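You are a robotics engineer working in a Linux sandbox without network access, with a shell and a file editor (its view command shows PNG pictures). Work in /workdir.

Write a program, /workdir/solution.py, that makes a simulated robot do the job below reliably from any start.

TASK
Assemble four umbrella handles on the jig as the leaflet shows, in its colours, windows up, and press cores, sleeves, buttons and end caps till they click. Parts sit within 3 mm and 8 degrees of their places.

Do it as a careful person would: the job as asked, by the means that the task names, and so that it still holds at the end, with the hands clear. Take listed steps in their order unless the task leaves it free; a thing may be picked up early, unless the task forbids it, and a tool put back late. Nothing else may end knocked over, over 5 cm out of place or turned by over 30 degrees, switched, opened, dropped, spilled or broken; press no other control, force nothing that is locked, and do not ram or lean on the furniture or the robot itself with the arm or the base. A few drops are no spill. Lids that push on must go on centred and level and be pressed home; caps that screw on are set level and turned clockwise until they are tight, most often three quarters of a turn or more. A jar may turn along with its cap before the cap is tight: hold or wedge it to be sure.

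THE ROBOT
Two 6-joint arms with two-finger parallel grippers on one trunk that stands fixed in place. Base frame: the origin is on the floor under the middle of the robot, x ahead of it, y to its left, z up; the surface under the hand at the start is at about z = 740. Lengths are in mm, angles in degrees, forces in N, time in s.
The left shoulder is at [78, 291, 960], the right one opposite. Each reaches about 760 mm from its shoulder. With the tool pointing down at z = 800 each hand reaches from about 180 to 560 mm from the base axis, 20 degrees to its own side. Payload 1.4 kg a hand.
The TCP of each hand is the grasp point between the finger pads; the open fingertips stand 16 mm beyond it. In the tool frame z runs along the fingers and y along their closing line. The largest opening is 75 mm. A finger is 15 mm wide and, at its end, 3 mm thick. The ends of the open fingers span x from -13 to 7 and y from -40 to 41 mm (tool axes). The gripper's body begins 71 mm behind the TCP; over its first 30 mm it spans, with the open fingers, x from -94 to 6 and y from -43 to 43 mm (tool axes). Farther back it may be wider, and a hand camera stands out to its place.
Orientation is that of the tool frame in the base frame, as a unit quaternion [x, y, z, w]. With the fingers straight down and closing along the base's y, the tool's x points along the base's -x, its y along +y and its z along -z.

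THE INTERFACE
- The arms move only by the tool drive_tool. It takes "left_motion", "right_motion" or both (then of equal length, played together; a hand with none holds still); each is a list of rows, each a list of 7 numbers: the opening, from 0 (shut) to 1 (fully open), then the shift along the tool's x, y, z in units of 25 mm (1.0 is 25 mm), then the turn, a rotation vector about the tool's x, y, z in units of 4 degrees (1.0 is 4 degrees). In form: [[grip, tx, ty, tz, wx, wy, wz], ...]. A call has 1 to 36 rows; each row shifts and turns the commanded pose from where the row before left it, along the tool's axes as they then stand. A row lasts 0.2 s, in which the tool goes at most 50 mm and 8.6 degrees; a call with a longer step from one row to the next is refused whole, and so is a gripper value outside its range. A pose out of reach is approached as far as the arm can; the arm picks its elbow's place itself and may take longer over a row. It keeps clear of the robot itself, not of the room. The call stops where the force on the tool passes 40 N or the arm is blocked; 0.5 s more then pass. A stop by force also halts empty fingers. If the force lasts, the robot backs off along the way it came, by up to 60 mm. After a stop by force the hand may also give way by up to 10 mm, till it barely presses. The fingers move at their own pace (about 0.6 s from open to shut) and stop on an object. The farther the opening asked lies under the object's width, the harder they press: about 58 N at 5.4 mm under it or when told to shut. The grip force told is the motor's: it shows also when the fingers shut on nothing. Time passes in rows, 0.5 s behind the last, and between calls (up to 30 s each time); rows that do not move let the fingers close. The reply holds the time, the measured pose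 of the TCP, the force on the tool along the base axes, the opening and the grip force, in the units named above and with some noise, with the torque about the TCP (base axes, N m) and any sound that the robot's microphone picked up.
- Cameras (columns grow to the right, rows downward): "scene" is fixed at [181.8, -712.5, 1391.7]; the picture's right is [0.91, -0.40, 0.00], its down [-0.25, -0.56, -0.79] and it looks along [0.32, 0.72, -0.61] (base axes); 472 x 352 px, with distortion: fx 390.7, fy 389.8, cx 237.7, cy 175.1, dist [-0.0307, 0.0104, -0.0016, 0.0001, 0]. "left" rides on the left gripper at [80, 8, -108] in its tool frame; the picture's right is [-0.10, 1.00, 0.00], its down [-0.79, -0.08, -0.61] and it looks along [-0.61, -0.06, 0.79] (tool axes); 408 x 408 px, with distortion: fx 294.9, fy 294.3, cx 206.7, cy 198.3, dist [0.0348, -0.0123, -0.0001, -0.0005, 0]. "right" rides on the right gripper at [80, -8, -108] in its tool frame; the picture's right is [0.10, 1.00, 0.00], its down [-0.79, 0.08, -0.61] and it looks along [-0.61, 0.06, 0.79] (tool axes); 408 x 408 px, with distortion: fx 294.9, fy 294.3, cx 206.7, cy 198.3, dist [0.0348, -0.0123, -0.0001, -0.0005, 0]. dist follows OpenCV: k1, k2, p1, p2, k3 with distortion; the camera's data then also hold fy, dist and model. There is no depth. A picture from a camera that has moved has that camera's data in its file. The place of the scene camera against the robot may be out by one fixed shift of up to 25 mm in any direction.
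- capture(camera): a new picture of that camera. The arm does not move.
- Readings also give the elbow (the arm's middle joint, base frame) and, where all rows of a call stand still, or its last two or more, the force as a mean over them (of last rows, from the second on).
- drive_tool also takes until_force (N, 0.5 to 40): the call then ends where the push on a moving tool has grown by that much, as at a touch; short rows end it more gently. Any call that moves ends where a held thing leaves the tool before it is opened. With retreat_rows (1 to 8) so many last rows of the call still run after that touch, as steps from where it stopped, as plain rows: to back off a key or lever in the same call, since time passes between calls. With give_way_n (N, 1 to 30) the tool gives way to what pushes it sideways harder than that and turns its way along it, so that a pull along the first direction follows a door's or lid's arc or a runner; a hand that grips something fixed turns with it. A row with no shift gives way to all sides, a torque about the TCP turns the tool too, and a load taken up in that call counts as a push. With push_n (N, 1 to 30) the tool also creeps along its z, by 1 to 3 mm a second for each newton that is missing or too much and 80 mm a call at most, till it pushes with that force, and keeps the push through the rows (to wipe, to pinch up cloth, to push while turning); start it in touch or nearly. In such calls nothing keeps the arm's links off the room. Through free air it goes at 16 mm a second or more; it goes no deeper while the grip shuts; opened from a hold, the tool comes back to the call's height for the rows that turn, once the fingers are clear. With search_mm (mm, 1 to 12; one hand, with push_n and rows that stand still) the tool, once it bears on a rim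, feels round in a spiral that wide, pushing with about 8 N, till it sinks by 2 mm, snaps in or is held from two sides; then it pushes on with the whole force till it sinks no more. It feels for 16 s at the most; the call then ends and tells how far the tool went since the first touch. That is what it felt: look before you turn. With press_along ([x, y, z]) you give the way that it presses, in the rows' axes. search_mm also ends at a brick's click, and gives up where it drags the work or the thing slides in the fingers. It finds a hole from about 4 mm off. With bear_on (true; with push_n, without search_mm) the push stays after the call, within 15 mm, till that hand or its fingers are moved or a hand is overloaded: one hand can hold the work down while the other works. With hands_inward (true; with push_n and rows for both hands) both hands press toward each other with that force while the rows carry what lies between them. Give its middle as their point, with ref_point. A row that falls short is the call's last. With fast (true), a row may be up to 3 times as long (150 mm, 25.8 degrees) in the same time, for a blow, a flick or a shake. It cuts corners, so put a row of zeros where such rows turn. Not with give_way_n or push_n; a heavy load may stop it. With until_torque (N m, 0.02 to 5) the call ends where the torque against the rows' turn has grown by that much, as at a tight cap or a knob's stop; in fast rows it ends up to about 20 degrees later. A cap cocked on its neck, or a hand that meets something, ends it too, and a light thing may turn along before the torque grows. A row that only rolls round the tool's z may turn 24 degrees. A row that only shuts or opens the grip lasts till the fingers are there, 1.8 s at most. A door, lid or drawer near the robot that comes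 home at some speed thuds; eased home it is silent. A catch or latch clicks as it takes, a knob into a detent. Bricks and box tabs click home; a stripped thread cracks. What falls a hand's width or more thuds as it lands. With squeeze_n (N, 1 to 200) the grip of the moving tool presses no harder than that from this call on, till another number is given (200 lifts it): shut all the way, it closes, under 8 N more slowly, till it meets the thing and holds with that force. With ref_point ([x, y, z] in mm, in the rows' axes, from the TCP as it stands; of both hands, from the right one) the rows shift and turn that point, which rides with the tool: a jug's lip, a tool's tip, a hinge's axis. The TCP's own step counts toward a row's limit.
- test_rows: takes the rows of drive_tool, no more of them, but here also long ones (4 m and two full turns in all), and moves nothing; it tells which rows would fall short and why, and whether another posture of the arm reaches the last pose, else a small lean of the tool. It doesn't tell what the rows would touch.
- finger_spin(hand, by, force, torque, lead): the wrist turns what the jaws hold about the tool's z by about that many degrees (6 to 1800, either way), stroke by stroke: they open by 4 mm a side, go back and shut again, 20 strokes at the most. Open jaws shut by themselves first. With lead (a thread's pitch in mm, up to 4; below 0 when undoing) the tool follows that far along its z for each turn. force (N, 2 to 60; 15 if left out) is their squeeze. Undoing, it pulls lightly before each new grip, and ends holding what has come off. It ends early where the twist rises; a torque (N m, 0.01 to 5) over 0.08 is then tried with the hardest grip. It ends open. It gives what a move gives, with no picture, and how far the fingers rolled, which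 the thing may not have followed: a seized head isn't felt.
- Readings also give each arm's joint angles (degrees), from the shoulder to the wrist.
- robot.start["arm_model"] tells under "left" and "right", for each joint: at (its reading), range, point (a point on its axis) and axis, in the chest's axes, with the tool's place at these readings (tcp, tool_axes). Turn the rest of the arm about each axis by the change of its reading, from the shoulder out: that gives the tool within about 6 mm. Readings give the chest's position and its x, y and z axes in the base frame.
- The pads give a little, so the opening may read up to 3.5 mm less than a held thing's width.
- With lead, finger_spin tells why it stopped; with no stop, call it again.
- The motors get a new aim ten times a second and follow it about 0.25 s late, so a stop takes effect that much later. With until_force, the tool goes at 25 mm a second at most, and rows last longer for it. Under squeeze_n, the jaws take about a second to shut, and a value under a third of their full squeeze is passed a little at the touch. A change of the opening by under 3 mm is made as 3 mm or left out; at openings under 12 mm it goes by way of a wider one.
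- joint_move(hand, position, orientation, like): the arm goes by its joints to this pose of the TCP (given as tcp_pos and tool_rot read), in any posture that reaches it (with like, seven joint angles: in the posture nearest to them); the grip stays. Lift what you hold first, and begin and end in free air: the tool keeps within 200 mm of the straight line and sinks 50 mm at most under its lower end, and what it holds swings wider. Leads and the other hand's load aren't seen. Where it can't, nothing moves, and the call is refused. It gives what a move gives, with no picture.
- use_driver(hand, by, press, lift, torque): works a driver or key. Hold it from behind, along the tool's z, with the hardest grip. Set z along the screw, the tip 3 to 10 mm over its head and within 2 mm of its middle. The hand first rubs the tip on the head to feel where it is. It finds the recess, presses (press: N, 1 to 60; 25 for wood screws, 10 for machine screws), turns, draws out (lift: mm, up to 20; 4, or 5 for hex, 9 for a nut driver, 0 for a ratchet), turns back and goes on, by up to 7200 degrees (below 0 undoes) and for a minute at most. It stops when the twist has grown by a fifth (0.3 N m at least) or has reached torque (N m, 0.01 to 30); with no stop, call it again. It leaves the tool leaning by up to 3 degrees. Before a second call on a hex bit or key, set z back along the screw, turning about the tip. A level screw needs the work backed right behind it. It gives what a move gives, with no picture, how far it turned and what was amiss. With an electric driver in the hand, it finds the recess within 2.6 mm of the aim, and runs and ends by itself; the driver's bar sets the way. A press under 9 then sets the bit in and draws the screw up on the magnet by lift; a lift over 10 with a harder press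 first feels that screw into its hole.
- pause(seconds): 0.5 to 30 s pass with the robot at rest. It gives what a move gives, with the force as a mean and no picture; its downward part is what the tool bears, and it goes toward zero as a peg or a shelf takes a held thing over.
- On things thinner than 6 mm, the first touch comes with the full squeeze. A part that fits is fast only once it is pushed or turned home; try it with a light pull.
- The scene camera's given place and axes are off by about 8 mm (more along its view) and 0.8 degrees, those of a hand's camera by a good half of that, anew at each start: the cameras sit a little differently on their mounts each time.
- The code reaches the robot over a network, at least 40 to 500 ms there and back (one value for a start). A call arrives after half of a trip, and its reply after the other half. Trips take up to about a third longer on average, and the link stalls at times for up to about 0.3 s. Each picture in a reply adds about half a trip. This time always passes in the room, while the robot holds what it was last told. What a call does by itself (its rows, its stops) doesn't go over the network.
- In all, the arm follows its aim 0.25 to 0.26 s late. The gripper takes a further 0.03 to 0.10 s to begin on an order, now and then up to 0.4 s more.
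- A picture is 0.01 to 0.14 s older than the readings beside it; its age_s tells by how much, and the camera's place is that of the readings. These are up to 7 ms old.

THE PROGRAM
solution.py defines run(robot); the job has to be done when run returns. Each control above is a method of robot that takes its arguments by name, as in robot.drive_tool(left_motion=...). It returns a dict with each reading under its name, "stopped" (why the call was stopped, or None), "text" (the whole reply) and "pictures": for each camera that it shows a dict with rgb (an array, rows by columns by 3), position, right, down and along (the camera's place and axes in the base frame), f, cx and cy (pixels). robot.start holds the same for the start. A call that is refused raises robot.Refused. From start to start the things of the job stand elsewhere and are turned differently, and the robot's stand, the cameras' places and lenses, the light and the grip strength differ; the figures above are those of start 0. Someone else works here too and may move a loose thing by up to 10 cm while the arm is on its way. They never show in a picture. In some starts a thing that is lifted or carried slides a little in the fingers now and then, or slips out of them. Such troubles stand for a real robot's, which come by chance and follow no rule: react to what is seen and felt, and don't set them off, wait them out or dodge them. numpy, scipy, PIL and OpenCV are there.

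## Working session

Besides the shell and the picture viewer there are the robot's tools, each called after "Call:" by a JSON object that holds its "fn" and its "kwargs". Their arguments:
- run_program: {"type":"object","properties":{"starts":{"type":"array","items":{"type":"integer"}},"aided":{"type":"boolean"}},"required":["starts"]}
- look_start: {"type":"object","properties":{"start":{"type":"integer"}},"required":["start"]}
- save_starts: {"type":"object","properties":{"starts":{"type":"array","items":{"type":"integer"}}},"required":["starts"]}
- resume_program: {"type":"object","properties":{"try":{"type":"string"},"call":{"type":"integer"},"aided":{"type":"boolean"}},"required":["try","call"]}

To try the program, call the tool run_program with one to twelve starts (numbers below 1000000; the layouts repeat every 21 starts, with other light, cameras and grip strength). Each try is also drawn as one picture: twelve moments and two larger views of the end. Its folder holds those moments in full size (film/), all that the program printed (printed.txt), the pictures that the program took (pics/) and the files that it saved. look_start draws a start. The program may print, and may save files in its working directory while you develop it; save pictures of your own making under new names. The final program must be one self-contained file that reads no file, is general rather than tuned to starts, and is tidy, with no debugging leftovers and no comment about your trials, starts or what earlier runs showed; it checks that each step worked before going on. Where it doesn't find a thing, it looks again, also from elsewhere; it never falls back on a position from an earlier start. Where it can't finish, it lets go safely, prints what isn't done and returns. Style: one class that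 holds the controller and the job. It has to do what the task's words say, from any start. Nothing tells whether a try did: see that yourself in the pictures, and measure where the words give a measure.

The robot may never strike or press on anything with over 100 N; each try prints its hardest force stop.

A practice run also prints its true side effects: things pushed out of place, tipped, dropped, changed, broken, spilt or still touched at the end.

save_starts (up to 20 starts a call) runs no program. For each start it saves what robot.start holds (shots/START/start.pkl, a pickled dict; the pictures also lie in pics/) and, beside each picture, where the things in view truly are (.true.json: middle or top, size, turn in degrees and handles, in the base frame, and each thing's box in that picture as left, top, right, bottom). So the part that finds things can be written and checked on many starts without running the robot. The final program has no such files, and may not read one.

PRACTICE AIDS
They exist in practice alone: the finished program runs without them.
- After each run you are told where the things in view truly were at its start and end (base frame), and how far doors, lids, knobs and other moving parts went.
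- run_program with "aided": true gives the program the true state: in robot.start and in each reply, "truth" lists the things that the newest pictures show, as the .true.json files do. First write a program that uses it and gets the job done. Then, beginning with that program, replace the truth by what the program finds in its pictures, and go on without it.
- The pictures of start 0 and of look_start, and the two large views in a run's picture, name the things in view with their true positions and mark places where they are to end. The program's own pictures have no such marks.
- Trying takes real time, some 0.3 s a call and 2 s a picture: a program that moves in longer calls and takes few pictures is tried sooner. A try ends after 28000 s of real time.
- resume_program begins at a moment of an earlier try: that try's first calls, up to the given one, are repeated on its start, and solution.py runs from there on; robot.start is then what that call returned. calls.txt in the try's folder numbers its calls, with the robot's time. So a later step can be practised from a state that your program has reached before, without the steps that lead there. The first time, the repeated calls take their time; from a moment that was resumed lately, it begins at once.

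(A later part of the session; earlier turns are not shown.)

```bash
cd /workdir && cat src/h_handle.py
```

```text
    # ------------------------------------------------------------------------------ taking and putting down

    def blockers(self, view, skip=None):
        """The planes of the held part and of the loose things near the camera, in its frame."""
        arm, planes = self.arms[view.hand], [np.zeros((0, 20, 4))]
        for thing in self.loose():
            pose = inv(arm.camera) @ arm.grip if thing is arm.held else inv(view.pose) @ thing.pose
            if thing is not skip and norm(pose[:3, 3]) < 260:
                planes.append(thing.kind.shape.planes @ inv(pose))
        return np.vstack(planes)

    def glance(self, hand):
        """A new picture, placed by the jig if that is in it."""
        view = self.look(hand)
        self.sight_jig(view, self.blockers(view))
        return view

    def locate(self, thing, view):
        """Corrects a thing's pose by a view, unless it is hidden or sunk in a handle; tells whether the view agrees."""
        guess, doubt = inv(view.pose) @ thing.pose, thing.doubt + spread(.7, .3)
        blockers = self.surroundings(thing).planes @ shift(z=2.5) @ view.pose
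        seen, unhidden = (len(visible(view, guess, thing.kind.shape, planes)[0]) for planes in (blockers, None))
        if seen < max(12, .55 * unhidden) or in_handle(thing):
            return True
        reach = min(30, 2.5 * np.sqrt(np.trace(doubt[:3, :3])) * view.lens['f'] / guess[2, 3])
        sharp = sharpen(view, *thing.kind.contrast)
        result = measure(sharp, thing.kind, thing.pose, doubt, blockers=blockers, reach=reach)
        if result.quality > .25:
            thing.pose, thing.doubt = result.place, result.doubt
        return result.quality > .25

    def feel_floor(self, thing, view):
        """Lowers the open fingers till they stand beside a flat part, which tells its height better than a picture."""
        self.move(view.hand, [shift(z=-13) @ self.tool(view.hand)], FEELING)
        rise = self.lowest(view.hand, self.tool(view.hand)) + thing.kind.rests[0][2, 3] - thing.pose[2, 3]
        sight = (thing.pose - view.pose)[:3, 3]
        if -5.5 < rise < 4:
            thing.pose = shift(*sight * rise / sight[2]) @ thing.pose

    def note_grip(self, hand, thing, grasp):
        """Works out how a part sits in the fingers that have just shut on it and squared it."""
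        arm = self.arms[hand]
        grip = inv(self.tool(hand)) @ thing.pose
        if thing.kind.round:
            axis = grip[:3, 0]
            correction = np.cross(axis, unit(axis * (1, 0, 1)))
            turns = np.diag([.7, 1., .7]) ** 2
        else:
            correction = np.cross(grip[:3, :3] @ grasp[:3, 1], (0, 1, 0))
            turns = np.diag([.8, 1.5, .8]) ** 2
        grip[:3, :3] = cv2.Rodrigues(correction)[0] @ grip[:3, :3]
        grip[1, 3] = inv(grasp)[1, 3]
        doubt, back = spread([1.2, .35, 1.2], 0), adjoint(frame(grip[:3, :3].T))
        doubt[3:, 3:] = turns
        arm.held, arm.grip, arm.grip_quality = thing, grip, .8
        arm.first_grip, arm.grip_doubt = grip, back @ doubt @ back.T

    def check_grip(self, view):
        """Corrects where the held part sits in the fingers."""
        arm = self.arms[view.hand]
        if arm.gap < 4:
            raise RuntimeError('the %s has slipped out of the fingers' % arm.held.kind.name)
        kind, guess, start = arm.held.kind, inv(arm.camera) @ arm.first_grip, inv(arm.camera) @ arm.grip
        sharp = sharpen(view, *kind.contrast)
        result = fit(sharp, kind.shape, guess, arm.grip_doubt, widths=(2.5, 2, 1.4, 1, 1), start=start)
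        if result.quality < .8 * arm.grip_quality:
            result = self.check_slide(arm, sharp, result)
        arm.grip, arm.grip_quality = arm.camera @ result.pose, (arm.grip_quality + result.quality) / 2
        if kind.keyed and arm.grip[2, 0] < .63:
            self.check_roll(arm, sharp)

    @staticmethod
    def check_slide(arm, view, result):
        """The fit of a held part as slid in the fingers, if that is clearly better than a given one.

        A small part's distance and tilt don't show in a picture, so it is only shifted across the line of sight.
        """
        kind, guess, back = arm.held.kind, inv(arm.camera) @ arm.first_grip, adjoint(frame(arm.grip[:3, :3].T))
        across = np.r_[np.cross(unit((arm.grip - arm.camera)[:3, 3]), (0, 3.5, 0)), 0, 0, 0]
        slack = spread([3.5, .7, 3.5], [2, 7, 2]) if kind.round else spread([.5, .1, .5], 1) + np.outer(across, across)
        doubt = back @ slack @ back.T + arm.grip_doubt / 4
        starts = [guess @ turn('y', tilt) for tilt in ((0, -8, 8) if kind.keyed else [0])]
        fits = [fit(view, kind.shape, guess, doubt, reach=16, widths=(4, 3, 2, 1.4, 1, 1), start=start)
                for start in starts]
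        slid = max(fits, key=lambda option: option.support)
        before, after = (coloured(view, option.pose, kind.patch, arm.held.colour) for option in (result, slid))
        boxes = [np.sort(project(view.lens, apply(option.pose, np.vstack(kind.shape.solids))), axis=0)[[0, -1]]
                 for option in (result, slid)]
        better = slid.quality > result.quality + .12 and slid.support > result.support and after > before - .02
        if not better or np.abs(boxes[1] - boxes[0]).max() < 2:
            return result
        arm.first_grip, arm.grip_doubt = arm.camera @ slid.pose, arm.grip_doubt + spread(.5, .5) * kind.round
        return slid

    @staticmethod
    def check_roll(arm, view):
        """Corrects the roll of a held core or sleeve if its slot or window clearly shows elsewhere than it should."""
        rolls = np.arange(-54, 55, 3)
        scores = mark_scores(view, arm.held.kind.shape, inv(arm.camera) @ arm.grip, rolls)
        best = np.argmax(np.where(np.abs(rolls) < 10, 1.3 * scores + 4, scores))
        if scores[best] > 1.3 * scores[rolls == 0].max(initial=0) + 4:
            roll = turn('x', rolls[best])
            arm.grip, arm.first_grip, arm.held.pose = arm.grip @ roll, arm.first_grip @ roll, arm.held.pose @ roll

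    def pick(self, thing, plan, exact):
        """Takes a part; for an exact grasp the fingers have to find it as wide as it should be."""
        hand, arm, back = plan.hand, self.arms[plan.hand], adjoint(inv(plan.symmetry))
        thing.pose, thing.doubt = plan.start, back @ thing.doubt @ back.T
        self.failures.append(plan.start @ plan.grasp)
        self.make_room(hand)
        (near, above), wide = self.raised(hand, plan.start @ plan.grasp, 22, 55), min(75, plan.width + 30)
        arm.opening = wide if self.crowding(hand, near[None], wide, self.surroundings(thing))[0] < .5 else plan.opening
        self.travel(hand, above)
        for height, opening, pace in ((26, arm.opening, .4), (4, plan.opening, .2)):
            if not self.locate(thing, self.glance(hand)):
                raise RuntimeError('the %s is not where it was seen' % thing.kind.name)
            arm.opening = opening
            self.move(hand, self.raised(hand, thing.pose @ plan.grasp, height), pace)
        view = self.glance(hand)
        self.locate(thing, view)
        if exact and thing.kind.name == 'button':
            self.feel_floor(thing, view)
        hover = np.clip(underside(thing) + 3 - self.lowest(hand, thing.pose @ plan.grasp), 0, 4)
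        if self.settle(hand, *self.raised(hand, thing.pose @ plan.grasp, hover), (1.2, 1, .8, 2.5, 2.5, 2.5)) > 7:
            raise RuntimeError('the fingers do not get round the ' + thing.kind.name)
        if hover > .7:
            self.move(hand, self.raised(hand, self.tool(hand), -hover), FEELING)
        gap = self.set_fingers(hand, 0)
        if gap < 4 or exact and not -3.5 < gap - plan.width < 1.2:
            self.set_fingers(hand, plan.opening)
            raise RuntimeError('the fingers missed the ' + thing.kind.name)
        self.note_grip(hand, thing, plan.grasp)
        self.move(hand, [shift(z=7) @ self.tool(hand), *self.raised(hand, self.tool(hand), 35)], .3)
        self.check_grip(self.look(hand))
        self.failures.pop()

    def let_go(self, hand):
        """Opens the fingers a little and lifts them off the part."""
        arm = self.arms[hand]
        thing, arm.held = arm.held, None
        thing.pose = self.tool(hand) @ arm.grip
        self.drive({hand: [(self.neutral(hand), 1.)]})
        self.set_fingers(hand, arm.gap + 9)
        arm.opening += 8 * thing.kind.round
        self.move(hand, self.raised(hand, self.tool(hand), 30), .3)

    def put_down(self, hand, targets, extra):
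        """Puts the held part down at the best of some poses, or else where it came from."""
        arm = self.arms[hand]
        scene, poses = self.surroundings(arm.held), np.vstack([targets, [arm.held.pose]]) @ inv(arm.grip)
        costs = np.r_[self.awkwardness(hand, poses[:-1]) + extra, 50]
        best = np.argsort(costs)[:15]
        crowding = np.minimum(self.crowding(hand, shift(z=1) @ poses[best], arm.gap + 9, scene), 15)
        goal = poses[best[np.argmin(costs[best] + crowding)]]
        self.travel(hand, shift(z=20) @ goal)
        self.move(hand, [shift(z=6) @ goal], .2)
        self.settle(hand, shift(z=5) @ goal, (3, 3, 3, 3, 3, 4), tries=2)
        self.move(hand, [shift(z=-4) @ goal], FEELING)
        thing = arm.held
        self.let_go(hand)
        if not thing.kind.round:
            thing.pose = settled(thing)

    def drag_out(self, thing, length):
        """Sets the shut fingertips on a low part that lies too near the jig's wall or handles, and drags it along x."""
        place, scene = thing.pose[:3, 3] + (1, 0, thing.pose[2, 3] - underside(thing) - 4), self.surroundings(thing)
        poses = np.array([tips_on(lean, place) for lean in LEANS])
        costs = np.array([self.awkwardness(hand, poses) + self.crowding(hand, poses, 0, scene) for hand in HANDS])
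        if np.isinf(costs.min()):
            raise RuntimeError('no hand can get at the ' + thing.kind.name)
        hand, pose = HANDS[costs.min(1).argmin()], poses[costs.min(0).argmin()]
        self.make_room(hand)
        self.arms[hand].opening = 0.
        above, near = self.raised(hand, pose, 55, 10)
        self.travel(hand, above)
        self.glance(hand)
        self.move(hand, [near], .2)
        self.settle(hand, near, (1.5, 1.5, 1.5, 3, 3, 3), tries=3)
        end = tips_on(turn('y', -10 * (length > 0)) @ pose, place + (length, 0, -12))
        self.move(hand, [pose, shift(z=-10) @ pose, end], FEELING)
        thing.pose, thing.score = shift(.75 * length) @ thing.pose, 0.
        self.move(hand, self.raised(hand, self.tool(hand), 20, 55), .3)

    # ------------------------------------------------------------------------------ fitting

    def sight(self, hand):
        """Measures the held part and the jig in one picture."""
        view = self.look(hand)
        self.check_grip(view)
        self.sight_jig(view, self.blockers(view))
        if abs(self.arms[hand].grip[1, 2]) > .62:
            raise RuntimeError('the %s has rolled in the fingers' % self.arms[hand].held.kind.name)

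    def offset(self, hand, slot):
        """How far the held part's nose is before its place at the seat, and how far to each side."""
        arm = self.arms[hand]
        kind, nose = arm.held.kind, arm.held.kind.way * arm.held.kind.nose
        miss = apply(inv(self.seat(kind, slot)) @ self.tool(hand) @ arm.grip, nose) - nose
        return -miss @ kind.way, miss[kind.way == 0]

    def aim(self, hand, slot, back, aside=(0, 0)):
        """The tool's pose that has the held part so far before its seat."""
        arm, place = self.arms[hand], np.zeros(3)
        place[arm.held.kind.way == 0] = aside
        return self.seat(arm.held.kind, slot, back) @ shift(*place) @ inv(arm.grip)

    def axes(self, kind):
        """The way a kind of part goes in, and the two directions across it."""
        return np.array([kind.way, *np.eye(3)[kind.way == 0]]) @ self.jig[:3, :3].T

    def slide(self, hand, slot, goal):
        """Moves the tool slowly toward a pose; gives how far before its seat the held part then is."""
        self.move(hand, [goal], FEELING)
        return self.offset(hand, slot)[0]

    def tap(self, hand, slot):
        """Moves the held part straight on till a little beyond where it meets its mate."""
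        kind = self.arms[hand].held.kind
        length = self.offset(hand, slot)[0] - kind.entry + 5
        return self.slide(hand, slot, shift(*self.axes(kind)[0] * length) @ self.tool(hand))

    def note_touch(self, hand, excess):
        """The held part touched so much too soon, most likely as it is farther from the camera than it looks."""
        arm = self.arms[hand]
        sight, way = unit((arm.grip - arm.camera)[:3, 3]), self.axes(arm.held.kind)[0] @ self.tool(hand)[:3, :3]
        doubt = np.outer(sight, sight) + .27 * np.eye(3)
        gain = doubt @ way / (way @ doubt @ way + .09)
        arm.first_grip = arm.grip = shift(*np.clip(excess, -3, 3) * gain) @ arm.grip
        arm.grip_doubt = spread(.15, .7)

    def enter(self, hand, slot, belief):
        """Feels the held part into its mate, each time where that is likeliest after the misses so far."""
        arm = self.arms[hand]
        kind = arm.held.kind

        def passes(aside):
            return 1 / (1 + (norm((ASIDES - aside[..., None, :]) / kind.play, axis=-1) / .9) ** 6)

        nose, rim, drift = shift(*kind.way * kind.nose), kind.entry, np.array([.6 * (kind.name == 'catch'), 0])
        for attempt in range(12):
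            aside = ASIDES[np.argmax(passes(ASIDES) @ belief)]
            self.move(hand, [self.aim(hand, slot, rim + 3, aside - drift)], .15)
            for _ in range(1 + (attempt == 0)):
                self.sight(hand)
                goal = self.aim(hand, slot, rim + 2, aside - drift)
                self.settle(hand, goal @ arm.grip @ nose, kind.tolerance, arm.grip @ nose, 4)
            if norm(self.offset(hand, slot)[1] - aside) > 10:
                break
            left = self.tap(hand, slot)
            touched = self.offset(hand, slot)[1]
            if kind.round:
                rim = np.clip(left, rim, kind.entry + 2.5)
            inside = max(kind.inside, rim - (1.9 if kind.name == 'button' else 3.2))
            if left > inside or kind.name == 'button':
                self.nudge(hand, self.axes(kind), 2.2, 1.3)
            if kind.round and inside < self.offset(hand, slot)[0] < rim - .8:
                self.nudge(hand, self.axes(kind), 4.5, 3)
            depth, place = self.offset(hand, slot)
            if depth < inside and (kind.round or norm(place) < 4.5):
                return aside
            drift = np.clip(drift + .35 * (touched - aside), -3, 3)
            belief *= np.prod(1 - .5 * passes(np.array([touched, place])), axis=0)
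            if kind.name == 'button':
                rim = np.clip(depth, rim, kind.entry + 2)
            if kind.name == 'catch' and attempt == 0:
                self.note_touch(hand, .8 * (left - kind.entry))
        raise RuntimeError('the %s does not go in' % kind.name)

    def advance(self, hand, slot, aside):
        """Slides the held part on, a sleeve riding high over the catch; tells whether it got to its seat."""
        kind, left, stalls = self.arms[hand].held.kind, self.offset(hand, slot)[0], 0
        while left > kind.short + 2.5 and stalls < (5 if left > kind.short + 4 else 1):
            place = aside + np.array([.8 * (0, 0, 1, -1, 0)[stalls], kind.lift * (1 + .6 * stalls) * (left > 4)])
            before, left = left, self.slide(hand, slot, self.aim(hand, slot, max(left - 8, kind.short - 2), place))
            if left > max(before - 2, kind.short + 2.5):
                self.nudge(hand, self.axes(kind), 2.5 + .5 * stalls, 1.5 + 1.5 * stalls)
                left = self.offset(hand, slot)[0]
            if left > max(before - 1.5, kind.short + 2.5):
                stalls += 1
                if kind.lift and left > 4:
                    left = min(left, self.slide(hand, slot, self.aim(hand, slot, left + 3, place + (0, 1))))
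        return left < kind.short + 6

    def press_harder(self, hand):
        """Takes a sleeve anew, the fingers leaning more along it to spare the wrist, and presses again.

        A core or cap would fall off if it were let go before it has clicked.
        """
        arm = self.arms[hand]
        kind, pose = arm.held.kind, self.tool(hand) @ arm.grip
        lean = np.degrees(np.arcsin(self.tool(hand)[:3, 2] @ pose[:3, 0]))
        pitches = np.arange(lean + 6, 57, 3)
        if kind.name != 'sleeve' or not len(pitches):
            return False
        pivot = self.tool(hand) @ inv(PAD)
        tools = np.array([pivot @ turn('y', lean - pitch) @ PAD for pitch in pitches])
        crowding = self.crowding(hand, tools, arm.gap + 12, self.surroundings(arm.held))
        costs = self.awkwardness(hand, tools) + crowding - pitches / 5
        if np.isinf(costs.min()):
            return False
        self.set_fingers(hand, arm.gap + 12)
        self.move(hand, [tools[np.argmin(costs)]], .2)
        self.settle(hand, tools[np.argmin(costs)], (1.5, 1, 1.5, 3, 3, 3), tries=3)
        self.set_fingers(hand, 0)
        arm.first_grip = arm.grip = inv(self.tool(hand)) @ pose
        arm.grip_quality = 0.
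        return self.press(hand, self.axes(kind))

    def mount(self, hand, slot):
        """Puts the held part in its place and sees that it is home."""
        thing = self.arms[hand].held
        kind, thing.clicks = thing.kind, self.clicks
        if np.isinf(self.awkwardness(hand, self.aim(hand, slot, kind.short)[None])[0]):
            raise RuntimeError('the %s sits askew in the fingers' % kind.name)
        self.travel(hand, shift(z=12) @ self.aim(hand, slot, kind.clear))
        self.sight(hand)
        if kind.round:
            self.move(hand, [self.aim(hand, slot, kind.clear)], .3)
        self.move(hand, [self.aim(hand, slot, kind.entry + 9, (-12 * (kind.name == 'button'), 0))], .25)
        self.sight(hand)
        belief = (1 + ((ASIDES - kind.aside) ** 2).sum(1) / 2) ** -2.5
        if kind.name == 'button':
            self.move(hand, [self.aim(hand, slot, kind.entry + 3, (-12, 0))], .2)
            self.note_touch(hand, self.tap(hand, slot) - kind.entry)
            self.slide(hand, slot, shift(z=4) @ self.tool(hand))
        for _ in range(3):
            aside = self.enter(hand, slot, belief)
            if kind.name == 'button' or self.advance(hand, slot, aside):
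                if not kind.round:
                    self.let_go(hand)
                    self.secure(hand, thing, slot)
                    return
                if self.clicks > thing.clicks or self.press(hand, self.axes(kind)) or self.press_harder(hand):
                    self.note_fitted(thing, slot)
                    self.let_go(hand)
                    return
        kind.tightness = 1.
        raise RuntimeError('the %s does not go home' % kind.name)

    def secure(self, hand, thing, slot):
        """Sees a catch or button home that was let go at its seat; tells whether it was there."""
        return (self.check_catch if thing.kind.name == 'catch' else self.press_button)(hand, thing, slot)

    def revisit(self, thing, slot):
        """Comes back to a catch or button that was last known at its seat; if it isn't there, it has fallen."""
        grasps = thing.kind.fitting
        poses = self.seat(thing.kind, slot, thing.kind.short) @ grasps.poses
        _, hand, number = min((cost, hand, number) for hand in HANDS
                              for number, cost in enumerate(self.awkwardness(hand, poses) + grasps.costs))
        self.make_room(hand)
        self.arms[hand].opening = 40.
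        self.travel(hand, shift(z=30) @ poses[number])
        if not self.secure(hand, thing, slot):
            thing.pose = fallen(thing.pose)

    def poke(self, hand, place):
        """Shuts the fingers and sets their tips on a place from above; gives how far above it they come to rest."""
        self.set_fingers(hand, 0)
        pose = tips_on(self.tool(hand), place)
        self.move(hand, [shift(z=5) @ pose], .25)
        self.settle(hand, shift(z=4) @ pose, (1.5, 1, 2, 4, 4, 6), tries=3)
        self.move(hand, [shift(z=-7 - (self.tool(hand) - pose)[2, 3]) @ self.tool(hand)], FEELING)
        return (self.tool(hand) - pose)[2, 3]

    def square_up(self, hand, seat):
        """Pinches a button that has just been pressed, as that leaves it and its catch leaning in their play."""
        pitch = np.degrees(np.arcsin(self.tool(hand)[:3, 2] @ seat[:3, 0]))
        pose = seat @ pinch(turn('y', -pitch) @ DOWN, np.array([.5, 0, 0]))
        self.move(hand, [shift(z=5) @ self.tool(hand), shift(z=10) @ pose], .2)
        self.set_fingers(hand, 22)
        self.move(hand, [pose], .2)
        if self.settle(hand, pose, (1.2, .6, 1, 1.5, 3, 2), tries=3) < 3:
            self.set_fingers(hand, 0)
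            self.nudge(hand, seat[:3, :3].T, 2, 0)
            self.drive({hand: [(self.neutral(hand), 1.)]})
            self.set_fingers(hand, 22)

    def press_button(self, hand, thing, slot):
        """Presses a button in its window with the fingertips till it clicks; tells whether they found it there.

        One that won't click is taken out.  Its faces look alike, so only this shows that it lies upside down.
        """
        for across in (2, 3):
            if self.clicks == thing.clicks:
                self.glance(hand)
                there = self.poke(hand, apply(self.seat(thing.kind, slot), (0, 0, 5.5))) > -3.5
                if there:
                    self.nudge(hand, self.axes(thing.kind), 4, across)
                    self.press(hand, self.axes(thing.kind))
                if self.clicks > thing.clicks:
                    self.square_up(hand, self.seat(thing.kind, slot))
                self.move(hand, self.raised(hand, self.tool(hand), 30), .3)
                self.set_fingers(hand, 40)
                if not there:
                    return False
        if self.clicks > thing.clicks:
            self.note_fitted(thing, slot)
        else:
            thing.pose, thing.doubt, thing.sides = self.seat(thing.kind, slot) @ turn('x', 180), spread(1.5, 3), 2
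            self.shift_aside(thing, slot)
        return True

    def check_catch(self, hand, thing, slot):
        """Looks whether a catch is in its slot; one that stands too high is tapped down, or else taken out."""
        for _ in range(3):
            view, seat = self.look(hand), self.seat(thing.kind, slot)
            self.sight_jig(view, thing.kind.shape.planes @ inv(inv(view.pose) @ seat))
            sharp, core = sharpen(view, *thing.kind.contrast), self.work.planes @ inv(inv(view.pose) @ self.jig)
            guesses = [inv(view.pose) @ self.seat(thing.kind, slot, height) for height in (0, 3, 6, 9, 12)]
            result = max((fit(sharp, thing.kind.shape, guess, spread([.5, .7, 1.5], 2), core) for guess in guesses),
                         key=lambda option: option.quality)
            if coloured(view, result.pose, thing.kind.patch[-1:], 'beige') < .25:
                return False
            thing.pose, thing.doubt = view.pose @ result.pose, spread(1.5, 3)
            height = (inv(seat) @ thing.pose)[2, 3]
            if height < 2.5:
                self.note_fitted(thing, slot)
                return True
            self.poke(hand, apply(seat, (0, 0, height + 12)))
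            for above, pace in ((10, FEELING), (42, .3)):
                self.move(hand, [tips_on(self.tool(hand), apply(seat, (0, 0, above)))], pace)
            self.set_fingers(hand, 40)
        return self.shift_aside(thing, slot)

    def note_fitted(self, thing, slot):
        """Makes a part a piece of the work on the jig."""
        thing.slot, model = slot, plain(thing.kind.shape.solids) if thing.kind.name == 'catch' else thing.kind.shape
        self.work = combine([(np.eye(4), self.work), (shift(y=PEGS[slot]) @ shift(*thing.kind.seat), model)])
```

```bash
cd /workdir && cat src/f_find.py
```

```text
    # ------------------------------------------------------------------------------ finding things

    def loose(self, kind=None, colour=None):
        """The known parts that are not yet on the jig."""
        return [thing for thing in self.things
                if thing.slot is None and kind in (None, thing.kind.name) and colour in (None, thing.colour)]

    def forget(self, things):
        self.things = [thing for thing in self.things if not any(thing is other for other in things)]

    def wanted(self, kind, colour):
        """How many parts of a kind and colour are neither on the jig nor known to lie anywhere."""
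        return kind.colours.count(colour) - sum(thing.kind is kind and thing.colour == colour for thing in self.things)

    def surroundings(self, skip=None):
        """Everything known to stand on the table, but one thing."""
        return combine([(thing.pose, thing.kind.shape) for thing in self.loose() if thing is not skip]
                       + [(fixture.pose, fixture.shape) for fixture in self.fixtures] + [(self.jig, self.work)])

    def sweep(self):
        """Pictures of the whole table from both hands, each time from other places."""
        views, (swing, twirl) = [], ((0, 0), (-4, -25), (-2, 20))[self.sweeps % 3]
        self.sweeps += 1
        for hand, arm in self.arms.items():
            arm.opening = 75.
            self.park(hand)
        for station in np.add(SWEEP, (0, swing, 0, 0, twirl)):
            self.drive({hand: [(inverse(hand, around(hand, *station))[0], 1.)] for hand in HANDS}, 1)
            views += [self.look(hand) for hand in HANDS]
        return views

    def viewpoints(self, place, count, hands=HANDS, skip=None):
        """A hand, and tool poses from which its camera sees a place from near by and from different sides."""
        scene, options = self.surroundings(skip), []
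        poses = np.array([shift(*place) @ rotation @ shift(10 + .1 * back, 0, -105 - back)
                          for rotation in OUTLOOKS for back in (0, 30)])
        poses = poses[apply(poses, hand_points(75))[..., 2].min(1) > SAFE_HEIGHT - 8]
        for hand in hands:
            lines = (poses @ self.arms[hand].camera)[:, :3, 3] - place
            costs = self.awkwardness(hand, poses) / 2 + ((np.degrees(np.arccos(unit(lines)[:, 2])) - 30) / 20) ** 2
            costs += norm(lines, axis=1) / 40 + self.chance.uniform(0, .6, len(poses))
            for offset in ((0, 0, 3), (0, 0, -3), (-6, 0, -1), (6, 0, -1)):
                costs += 3 * hidden(lines - offset, scene.planes @ shift(*place + offset), -.5)
            chosen, total = [], 0
            for _ in range(count):
                best = np.argmin(costs)
                chosen, total = chosen + [poses[best]] * int(np.isfinite(costs[best])), total + costs[best]
                costs += 8 * np.exp(-(norm(unit(lines) - unit(lines[best]), axis=1) / .4) ** 2)
            options.append((total, hand, chosen))
        return min(options, key=lambda option: option[0])[1:]

    def look_at(self, place, count=1, hands=HANDS, skip=None):
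        """So many close views of a place."""
        hand, poses = self.viewpoints(place, count, hands, skip)
        self.make_room(hand)
        self.arms[hand].opening, views = 75., []
        for pose in poses:
            self.travel(hand, pose)
            views.append(self.look(hand))
            if self.sightings is None:
                self.sight_jig(views[-1], self.blockers(views[-1]))
        return views

    def mask_wall(self, view, place):
        """Leaves the jig's wall out of a view if it stands between the camera and a place."""
        eye, spot = apply(inv(self.jig), [view.pose[:3, 3], place])[:, 0]
        if eye < 17 < spot or spot < 0 < eye:
            corners = apply(inv(view.pose) @ self.jig, self.work.solids[0])
            view.free = view.free & ~cover(view, [corners])

    def calibrate(self, views):
        """Calibrates cameras and arms on the fingers and the jig; gives the further views that it took."""
        more = []
        for hand, side in zip(HANDS, (1, -1)):
            own = [view for view in views if view.hand == hand]
            self.calibrate_camera(hand, own[:7])
            self.balance_colours(hand, own)
            sights = 0
            for x, y in ((-15, 60), (-15, -20), (-60, 20), (50, 60), (-15, 130), (-100, 60)):
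                for view in self.look_at(apply(self.jig, (x, side * y, 0)), 2, [hand]) if sights < 4 else []:
                    sights += self.sight_jig(view) if sights else self.find_jig(view)
                    more.append(view)
            if not sights and not any(self.find_jig(view) for view in own[::-1]):
                raise RuntimeError('the jig is not to be seen')
        return more

    def survey(self):
        """Finds all the parts that are not yet on the jig."""
        views = self.sweep()
        if self.sightings is not None:
            views += self.calibrate(views)
        for x, y in ((45, 110), (45, 0), (45, -110), (-25, -80), (-25, 80)):
            for view in self.look_at(apply(self.jig, (x, y, -32))):
                if self.sightings is not None:
                    self.sight_jig(view)
                views.append(view)
        for view in views if self.sightings is not None else []:
            self.place_view(view)
        self.sightings = None
        self.take_stock(views)

    def take_stock(self, views):
        """Lists the loose parts anew from views of the whole table, the big ones first."""
        self.forget(self.loose())
        self.map_table(views)
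        for kind in sorted(self.kinds.values(), key=lambda kind: -kind.area[1] - 1000 * kind.round):
            for colour in dict.fromkeys(kind.colours):
                self.things += self.spot(views, kind, colour, self.wanted(kind, colour))

    def agreement(self, thing, views):
        """How well the edges in some views agree with a thing, and the pose at which they do."""
        pose, doubt, qualities = thing.pose, upright_doubt(thing.pose, (3, 3, 1.5), (2, 2, 5)), []
        for view in views:
            blockers = self.surroundings().planes @ shift(z=2.5) @ view.pose
            result = measure(sharpen(view, *thing.kind.contrast), thing.kind, pose, doubt, blockers=blockers, reach=8)
            pose, qualities = result.place, qualities + [result.quality]
        return np.mean(qualities), pose

    def find_again(self, thing):
        """Forgets a thing and looks closely at its place; gives the views and what is found there, or None."""
        place = thing.pose[:3, 3]
        views = self.look_at(place, 2, skip=thing)
        for view in views:
            self.mask_wall(view, place)
        self.forget([thing])
        for fixture in self.fixtures:
            if views and len(fixture.shape.edges) and (np.abs(apply(inv(fixture.pose), place)) < (65, 145, 30)).all():
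                fixture.pose = (self.find_tray(views[:1], fixture.pose) or fixture).pose
        finds = self.spot(views, thing.kind, thing.colour, 1, place)
        if views and thing.score > .6:
            quality, pose = self.agreement(thing, views)
            if quality > max([.6] + [self.agreement(found, views)[0] + .01 for found in finds]):
                return views, Record(pose=pose, score=thing.score)
        return views, finds[0] if finds else None

    def inspect(self, thing):
        """Tells whether a thing lies where it should or near by, and corrects its pose; forgets it if not."""
        for _ in range(3):
            views, found = self.find_again(thing)
            if found is None:
                continue
            pose = alike(thing.kind, found.pose, thing.pose)
            confirmed = thing.score > .42 and norm(untwist(inv(thing.pose) @ pose)) < 25
            if thing.kind.keyed:
                on_holder = pose[2, 3] > TABLE + thing.kind.rests[0][2, 3] + 5
                pose = find_roll(thing.kind.shape, pose, views, 0 if confirmed or on_holder else 170)
            if pose[:3, 2] @ thing.pose[:3, 2] < .5:
                thing.sides = None
            thing.pose, thing.score, thing.doubt = pose, found.score, upright_doubt(pose, (3, 3, 1.7), (2, 2, 4))
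            lies_flat = thing.kind.round and abs(pose[2, 0]) > .7
            for _ in range(2 if lies_flat else 0):
                thing.doubt = upright_doubt(thing.pose, 7, (10, 10, 1))
                for view in views:
                    self.locate(thing, view)
                thing.doubt = spread(2.5, 4)
            if found.score > (.42 if confirmed else .55):
                self.things.append(thing)
                return True
        self.blanks.append(thing)
        return False

    def map_table(self, views):
        """Works out where the table is bare, and where the holders and the leaflet stand."""
        votes = {name: np.zeros(CELLS.shape[:2]) for name in ('seen', 'table', 'wood', 'white')}
        for view in views:
            pixels, seen = in_sight(view, CELLS)
            tones = sample(view.tone, pixels)
            for name in votes:
                votes[name] += seen if name == 'seen' else seen & painted(tones, name)
        bare = (votes['table'] > .35 * votes['seen']) & (CELLS[..., 1] < self.jig[1, 3] + TABLE_SIDE)
        self.bare = cv2.morphologyEx(np.uint8(bare), cv2.MORPH_OPEN, np.ones((5, 5)))
        self.top = cv2.convexHull(np.float32(CELLS[self.bare > 0, :2]))
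        wood = (votes['wood'] > .5 * votes['seen']) & (votes['seen'] > 1)
        paper = (votes['table'] < 1) & (votes['white'] > .5 * votes['seen'])
        paper &= apply(inv(self.jig), CELLS)[..., 0] > 50
        self.wood, self.fixtures, trays = CELLS[wood], [], []
        for mask, rise in ((wood, (0, 0, 10)), (paper, (100, 0, 280))):
            count, labels = cv2.connectedComponents(cv2.morphologyEx(np.uint8(mask), cv2.MORPH_OPEN, np.ones((3, 3))))
            for cells in (CELLS[labels == label, :2] for label in range(1, count)):
                if len(cells) > 120:
                    centre, size, angle = cv2.minAreaRect(np.float32(cells))
                    pose = shift(*centre, TABLE + 10) @ turn('z', angle + 90 * (size[0] > size[1]))
                    foot = cv2.approxPolyDP(cv2.convexHull(np.float32(cells)), 3, True)[:, 0]
                    foot = foot if mask is paper and 2 < len(foot) < 10 else cv2.boxPoints((centre, size, angle))
                    foot = np.insert(foot, 2, TABLE, axis=1)
                    trays.append(abs(min(size) - 86) < 9 and self.find_tray(views, pose))
                    self.fixtures.append(Record(pose=np.eye(4), shape=plain([np.vstack([foot, foot + rise])])))
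        if any(trays):
            best = np.argmax([tray.quality if tray else 0 for tray in trays])
            self.fixtures[best] = trays[best]

    @staticmethod
    def find_tray(views, guess):
        """The holder with two rails if it stands near a pose, else None."""
        model, doubt = tray_shape(), spread([4, 4, 2], [.5, .5, 2])
        near = sorted(views, key=lambda view: np.abs(apply(inv(view.pose), guess[:3, 3]) - (0, -40, 200)) @ (1, 1, .5))
        fits = [(fit(sharpen(view), model, inv(view.pose) @ guess @ turn('z', flip), doubt, reach=12,
                     widths=(4, 3, 2, 1.4, 1)), view) for view in near[:2] for flip in (0, 180)]
        result, view = max(fits, key=lambda pair: pair[0].quality * pair[0].support ** .2)
        if result.quality > .6:
            return Record(pose=view.pose @ result.pose, shape=model, quality=result.quality)
        return None

    def floor(self, kind, place):
        """The height of what a part would lie on at a place; a round part hides most of its holder."""
        if kind.round:
            return TABLE + 10 * (np.sum(norm((self.wood - place)[:, :2], axis=1) < 55) > 40)
        heights = TABLE + np.arange(0, 26.)
        ground = combine([(fixture.pose, fixture.shape) for fixture in self.fixtures] + [(self.jig, PLATE)])
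        return heights[distance(np.c_[np.tile(place[:2], (len(heights), 1)), heights - .5], ground) <= 0].max()

    def candidates(self, views, masks, kind, near):
        """Groups of patches that may show one part, each with how many more views show it than don't; best first."""
        scene, level, groups = self.surroundings(), apply(kind.rests[0], kind.middle)[2], []
        if kind.name == 'core':
            masks = [morph(mask, cv2.MORPH_CLOSE, 5) for mask in masks]

        def exposed(view, place):
            points = apply(inv(view.pose), [place + (0, 0, 4)])
            return in_sight(view, place)[1] and not hidden(points, scene.planes @ view.pose, -1)[0]

        def votes(group):
            place = group[0].place
            return len(group) - sum(not cv2.getRectSubPix(np.uint8(mask), (21, 21), in_sight(view, place)[0]).any()
                                    for view, mask in zip(views, masks) if exposed(view, place))

        found = [blob for view, mask in zip(views, masks) for blob in blobs(view, mask, TABLE + 5 + level, *kind.area)
                 if kind.name != 'button' or blob.vague < .3]
        for blob in sorted(found, key=lambda blob: blob.range):
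            blob.floor = self.floor(kind, blob.place)
            blob.place = on_level(blob.view, blob.pixel, blob.floor + level)[0]
            inside = self.on_table(blob.place) and blob.floor < TABLE + 25
            if inside and (near is None or norm(blob.place - near) < 130) and exposed(blob.view, blob.place):
                radius = 9 + np.sqrt(kind.area[1]) / 4
                group = next((group for group in groups if norm(group[0].place - blob.place) < radius), None)
                if group is None:
                    groups.append([blob])
                elif all(other.view is not blob.view for other in group):
                    group.append(blob)
        return sorted((pair for pair in zip(map(votes, groups), groups) if pair[0] > 0), key=lambda pair: -pair[0])

    def flat_caps(self, views):
        """Scores and poses of caps that lie flat.  They mirror the room, so they are sought by their outline."""
        rim, hole, scene, finds = ring_shape(19.6), ring_shape(9), self.surroundings(), []
        tilts = [twist((0, 0, 0, x, y, 0)) @ turn('y', 90) for x, y in ((0, 0), (16, 0), (-16, 0), (0, 16), (0, -16))]
        places = np.array([cell + (0, 0, 12) for cell in CELLS[::12, ::12].reshape(-1, 3) if self.on_table(cell)])
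        for view in map(sharpen, views):
            blockers = scene.planes @ shift(z=2.5) @ view.pose
            near = in_sight(view, places)[1] & (norm(places - view.pose[:3, 3], axis=1) < 360)
            for place, tilt in product(places[near], tilts):
                guess = inv(view.pose) @ shift(*place) @ tilt
                rough = fit(view, rim, guess, spread([6, 20, 20], [.1, 7, 7]), reach=26)
                if rough.quality > .45 and coloured(view, rough.pose, [rim.edges[:, :3]], 'white') > .4:
                    outer, inner = (fit(view, model, rough.pose, spread(.5, .5), blockers, widths=(1.4, 1))
                                    for model in (rim, hole))
                    pose = view.pose @ outer.pose @ shift(6)
                    if outer.quality > .66 and outer.support > 18 and TABLE < pose[2, 3] < TABLE + 28:
                        finds.append((outer.quality, pose, inner.quality > .4))
        for score, pose, _ in finds:
            open_up = any(hollow and norm((other - pose)[:3, 3]) < 15 for _, other, hollow in finds)
            yield score, pose @ turn('z', 180 * open_up)

    def on_table(self, place):
        return cv2.pointPolygonTest(self.top, tuple(place[:2]), True) > 4

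    def rate(self, kind, colour, vote, group):
        """How surely a group of patches shows a part of a kind and colour, and the part's pose."""
        floor = group[0].floor
        score, pose = identify(kind, group[:3], floor, kind.rests + kind.leaning if floor > TABLE + 9 else kind.rests)
        if colour == 'white':
            score -= .25 * (norm(apply(self.jig, SCREWS) - pose[:3, 3], axis=1).min() < 11)
        if kind.name == 'button':
            lights = [blob.light for blob in group]
            unlike = {'black': min(lights) + .95, 'white': -.55 - max(lights)}.get(colour, 0)
            score -= .15 * group[0].cut + np.clip(2 * unlike, 0, .45)
        return score + .025 * min(vote - 3, 2), alike(kind, pose, np.eye(4)) if kind.round else pose

    def spot(self, views, kind, colour, count, near=None):
        """Up to so many parts of a kind and colour that these views show, the likeliest first."""
        def record(score, pose):
            if near is None:
                score -= .15 * sum(norm((blank.pose - pose)[:3, 3]) < 15 for blank in self.blanks if blank.kind is kind)
            else:
                score -= min(norm((pose[:3, 3] - near)[:2]) / 200, .2)
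            return Record(kind=kind, colour=colour, pose=pose, slot=None, sides=None, moves=0, score=score,
                          doubt=upright_doubt(pose, (3, 3, 1.7), (2, 2, 4)))

        if count < 1:
            return []
        things, chosen = [record(*find) for find in self.flat_caps(views)] if kind.upset else [], []
        for masks in zip(*[patches(view, colour) for view in views]):
            for vote, group in self.candidates(views, masks, kind, near)[:2 * count + 5]:
                things.append(record(*self.rate(kind, colour, vote, group)))
            chosen = []
            for thing in sorted(things, key=lambda thing: -thing.score):
                gaps = [norm((thing.pose - other.pose)[:3, 3]) for other in chosen + self.loose(kind.name)]
                if thing.score > .3 and min(gaps, default=np.inf) > .6 * np.sqrt(kind.area[1]):
                    chosen.append(thing)
            if sum(thing.score > .78 for thing in chosen) >= count:
                break
        return chosen[:count]
```

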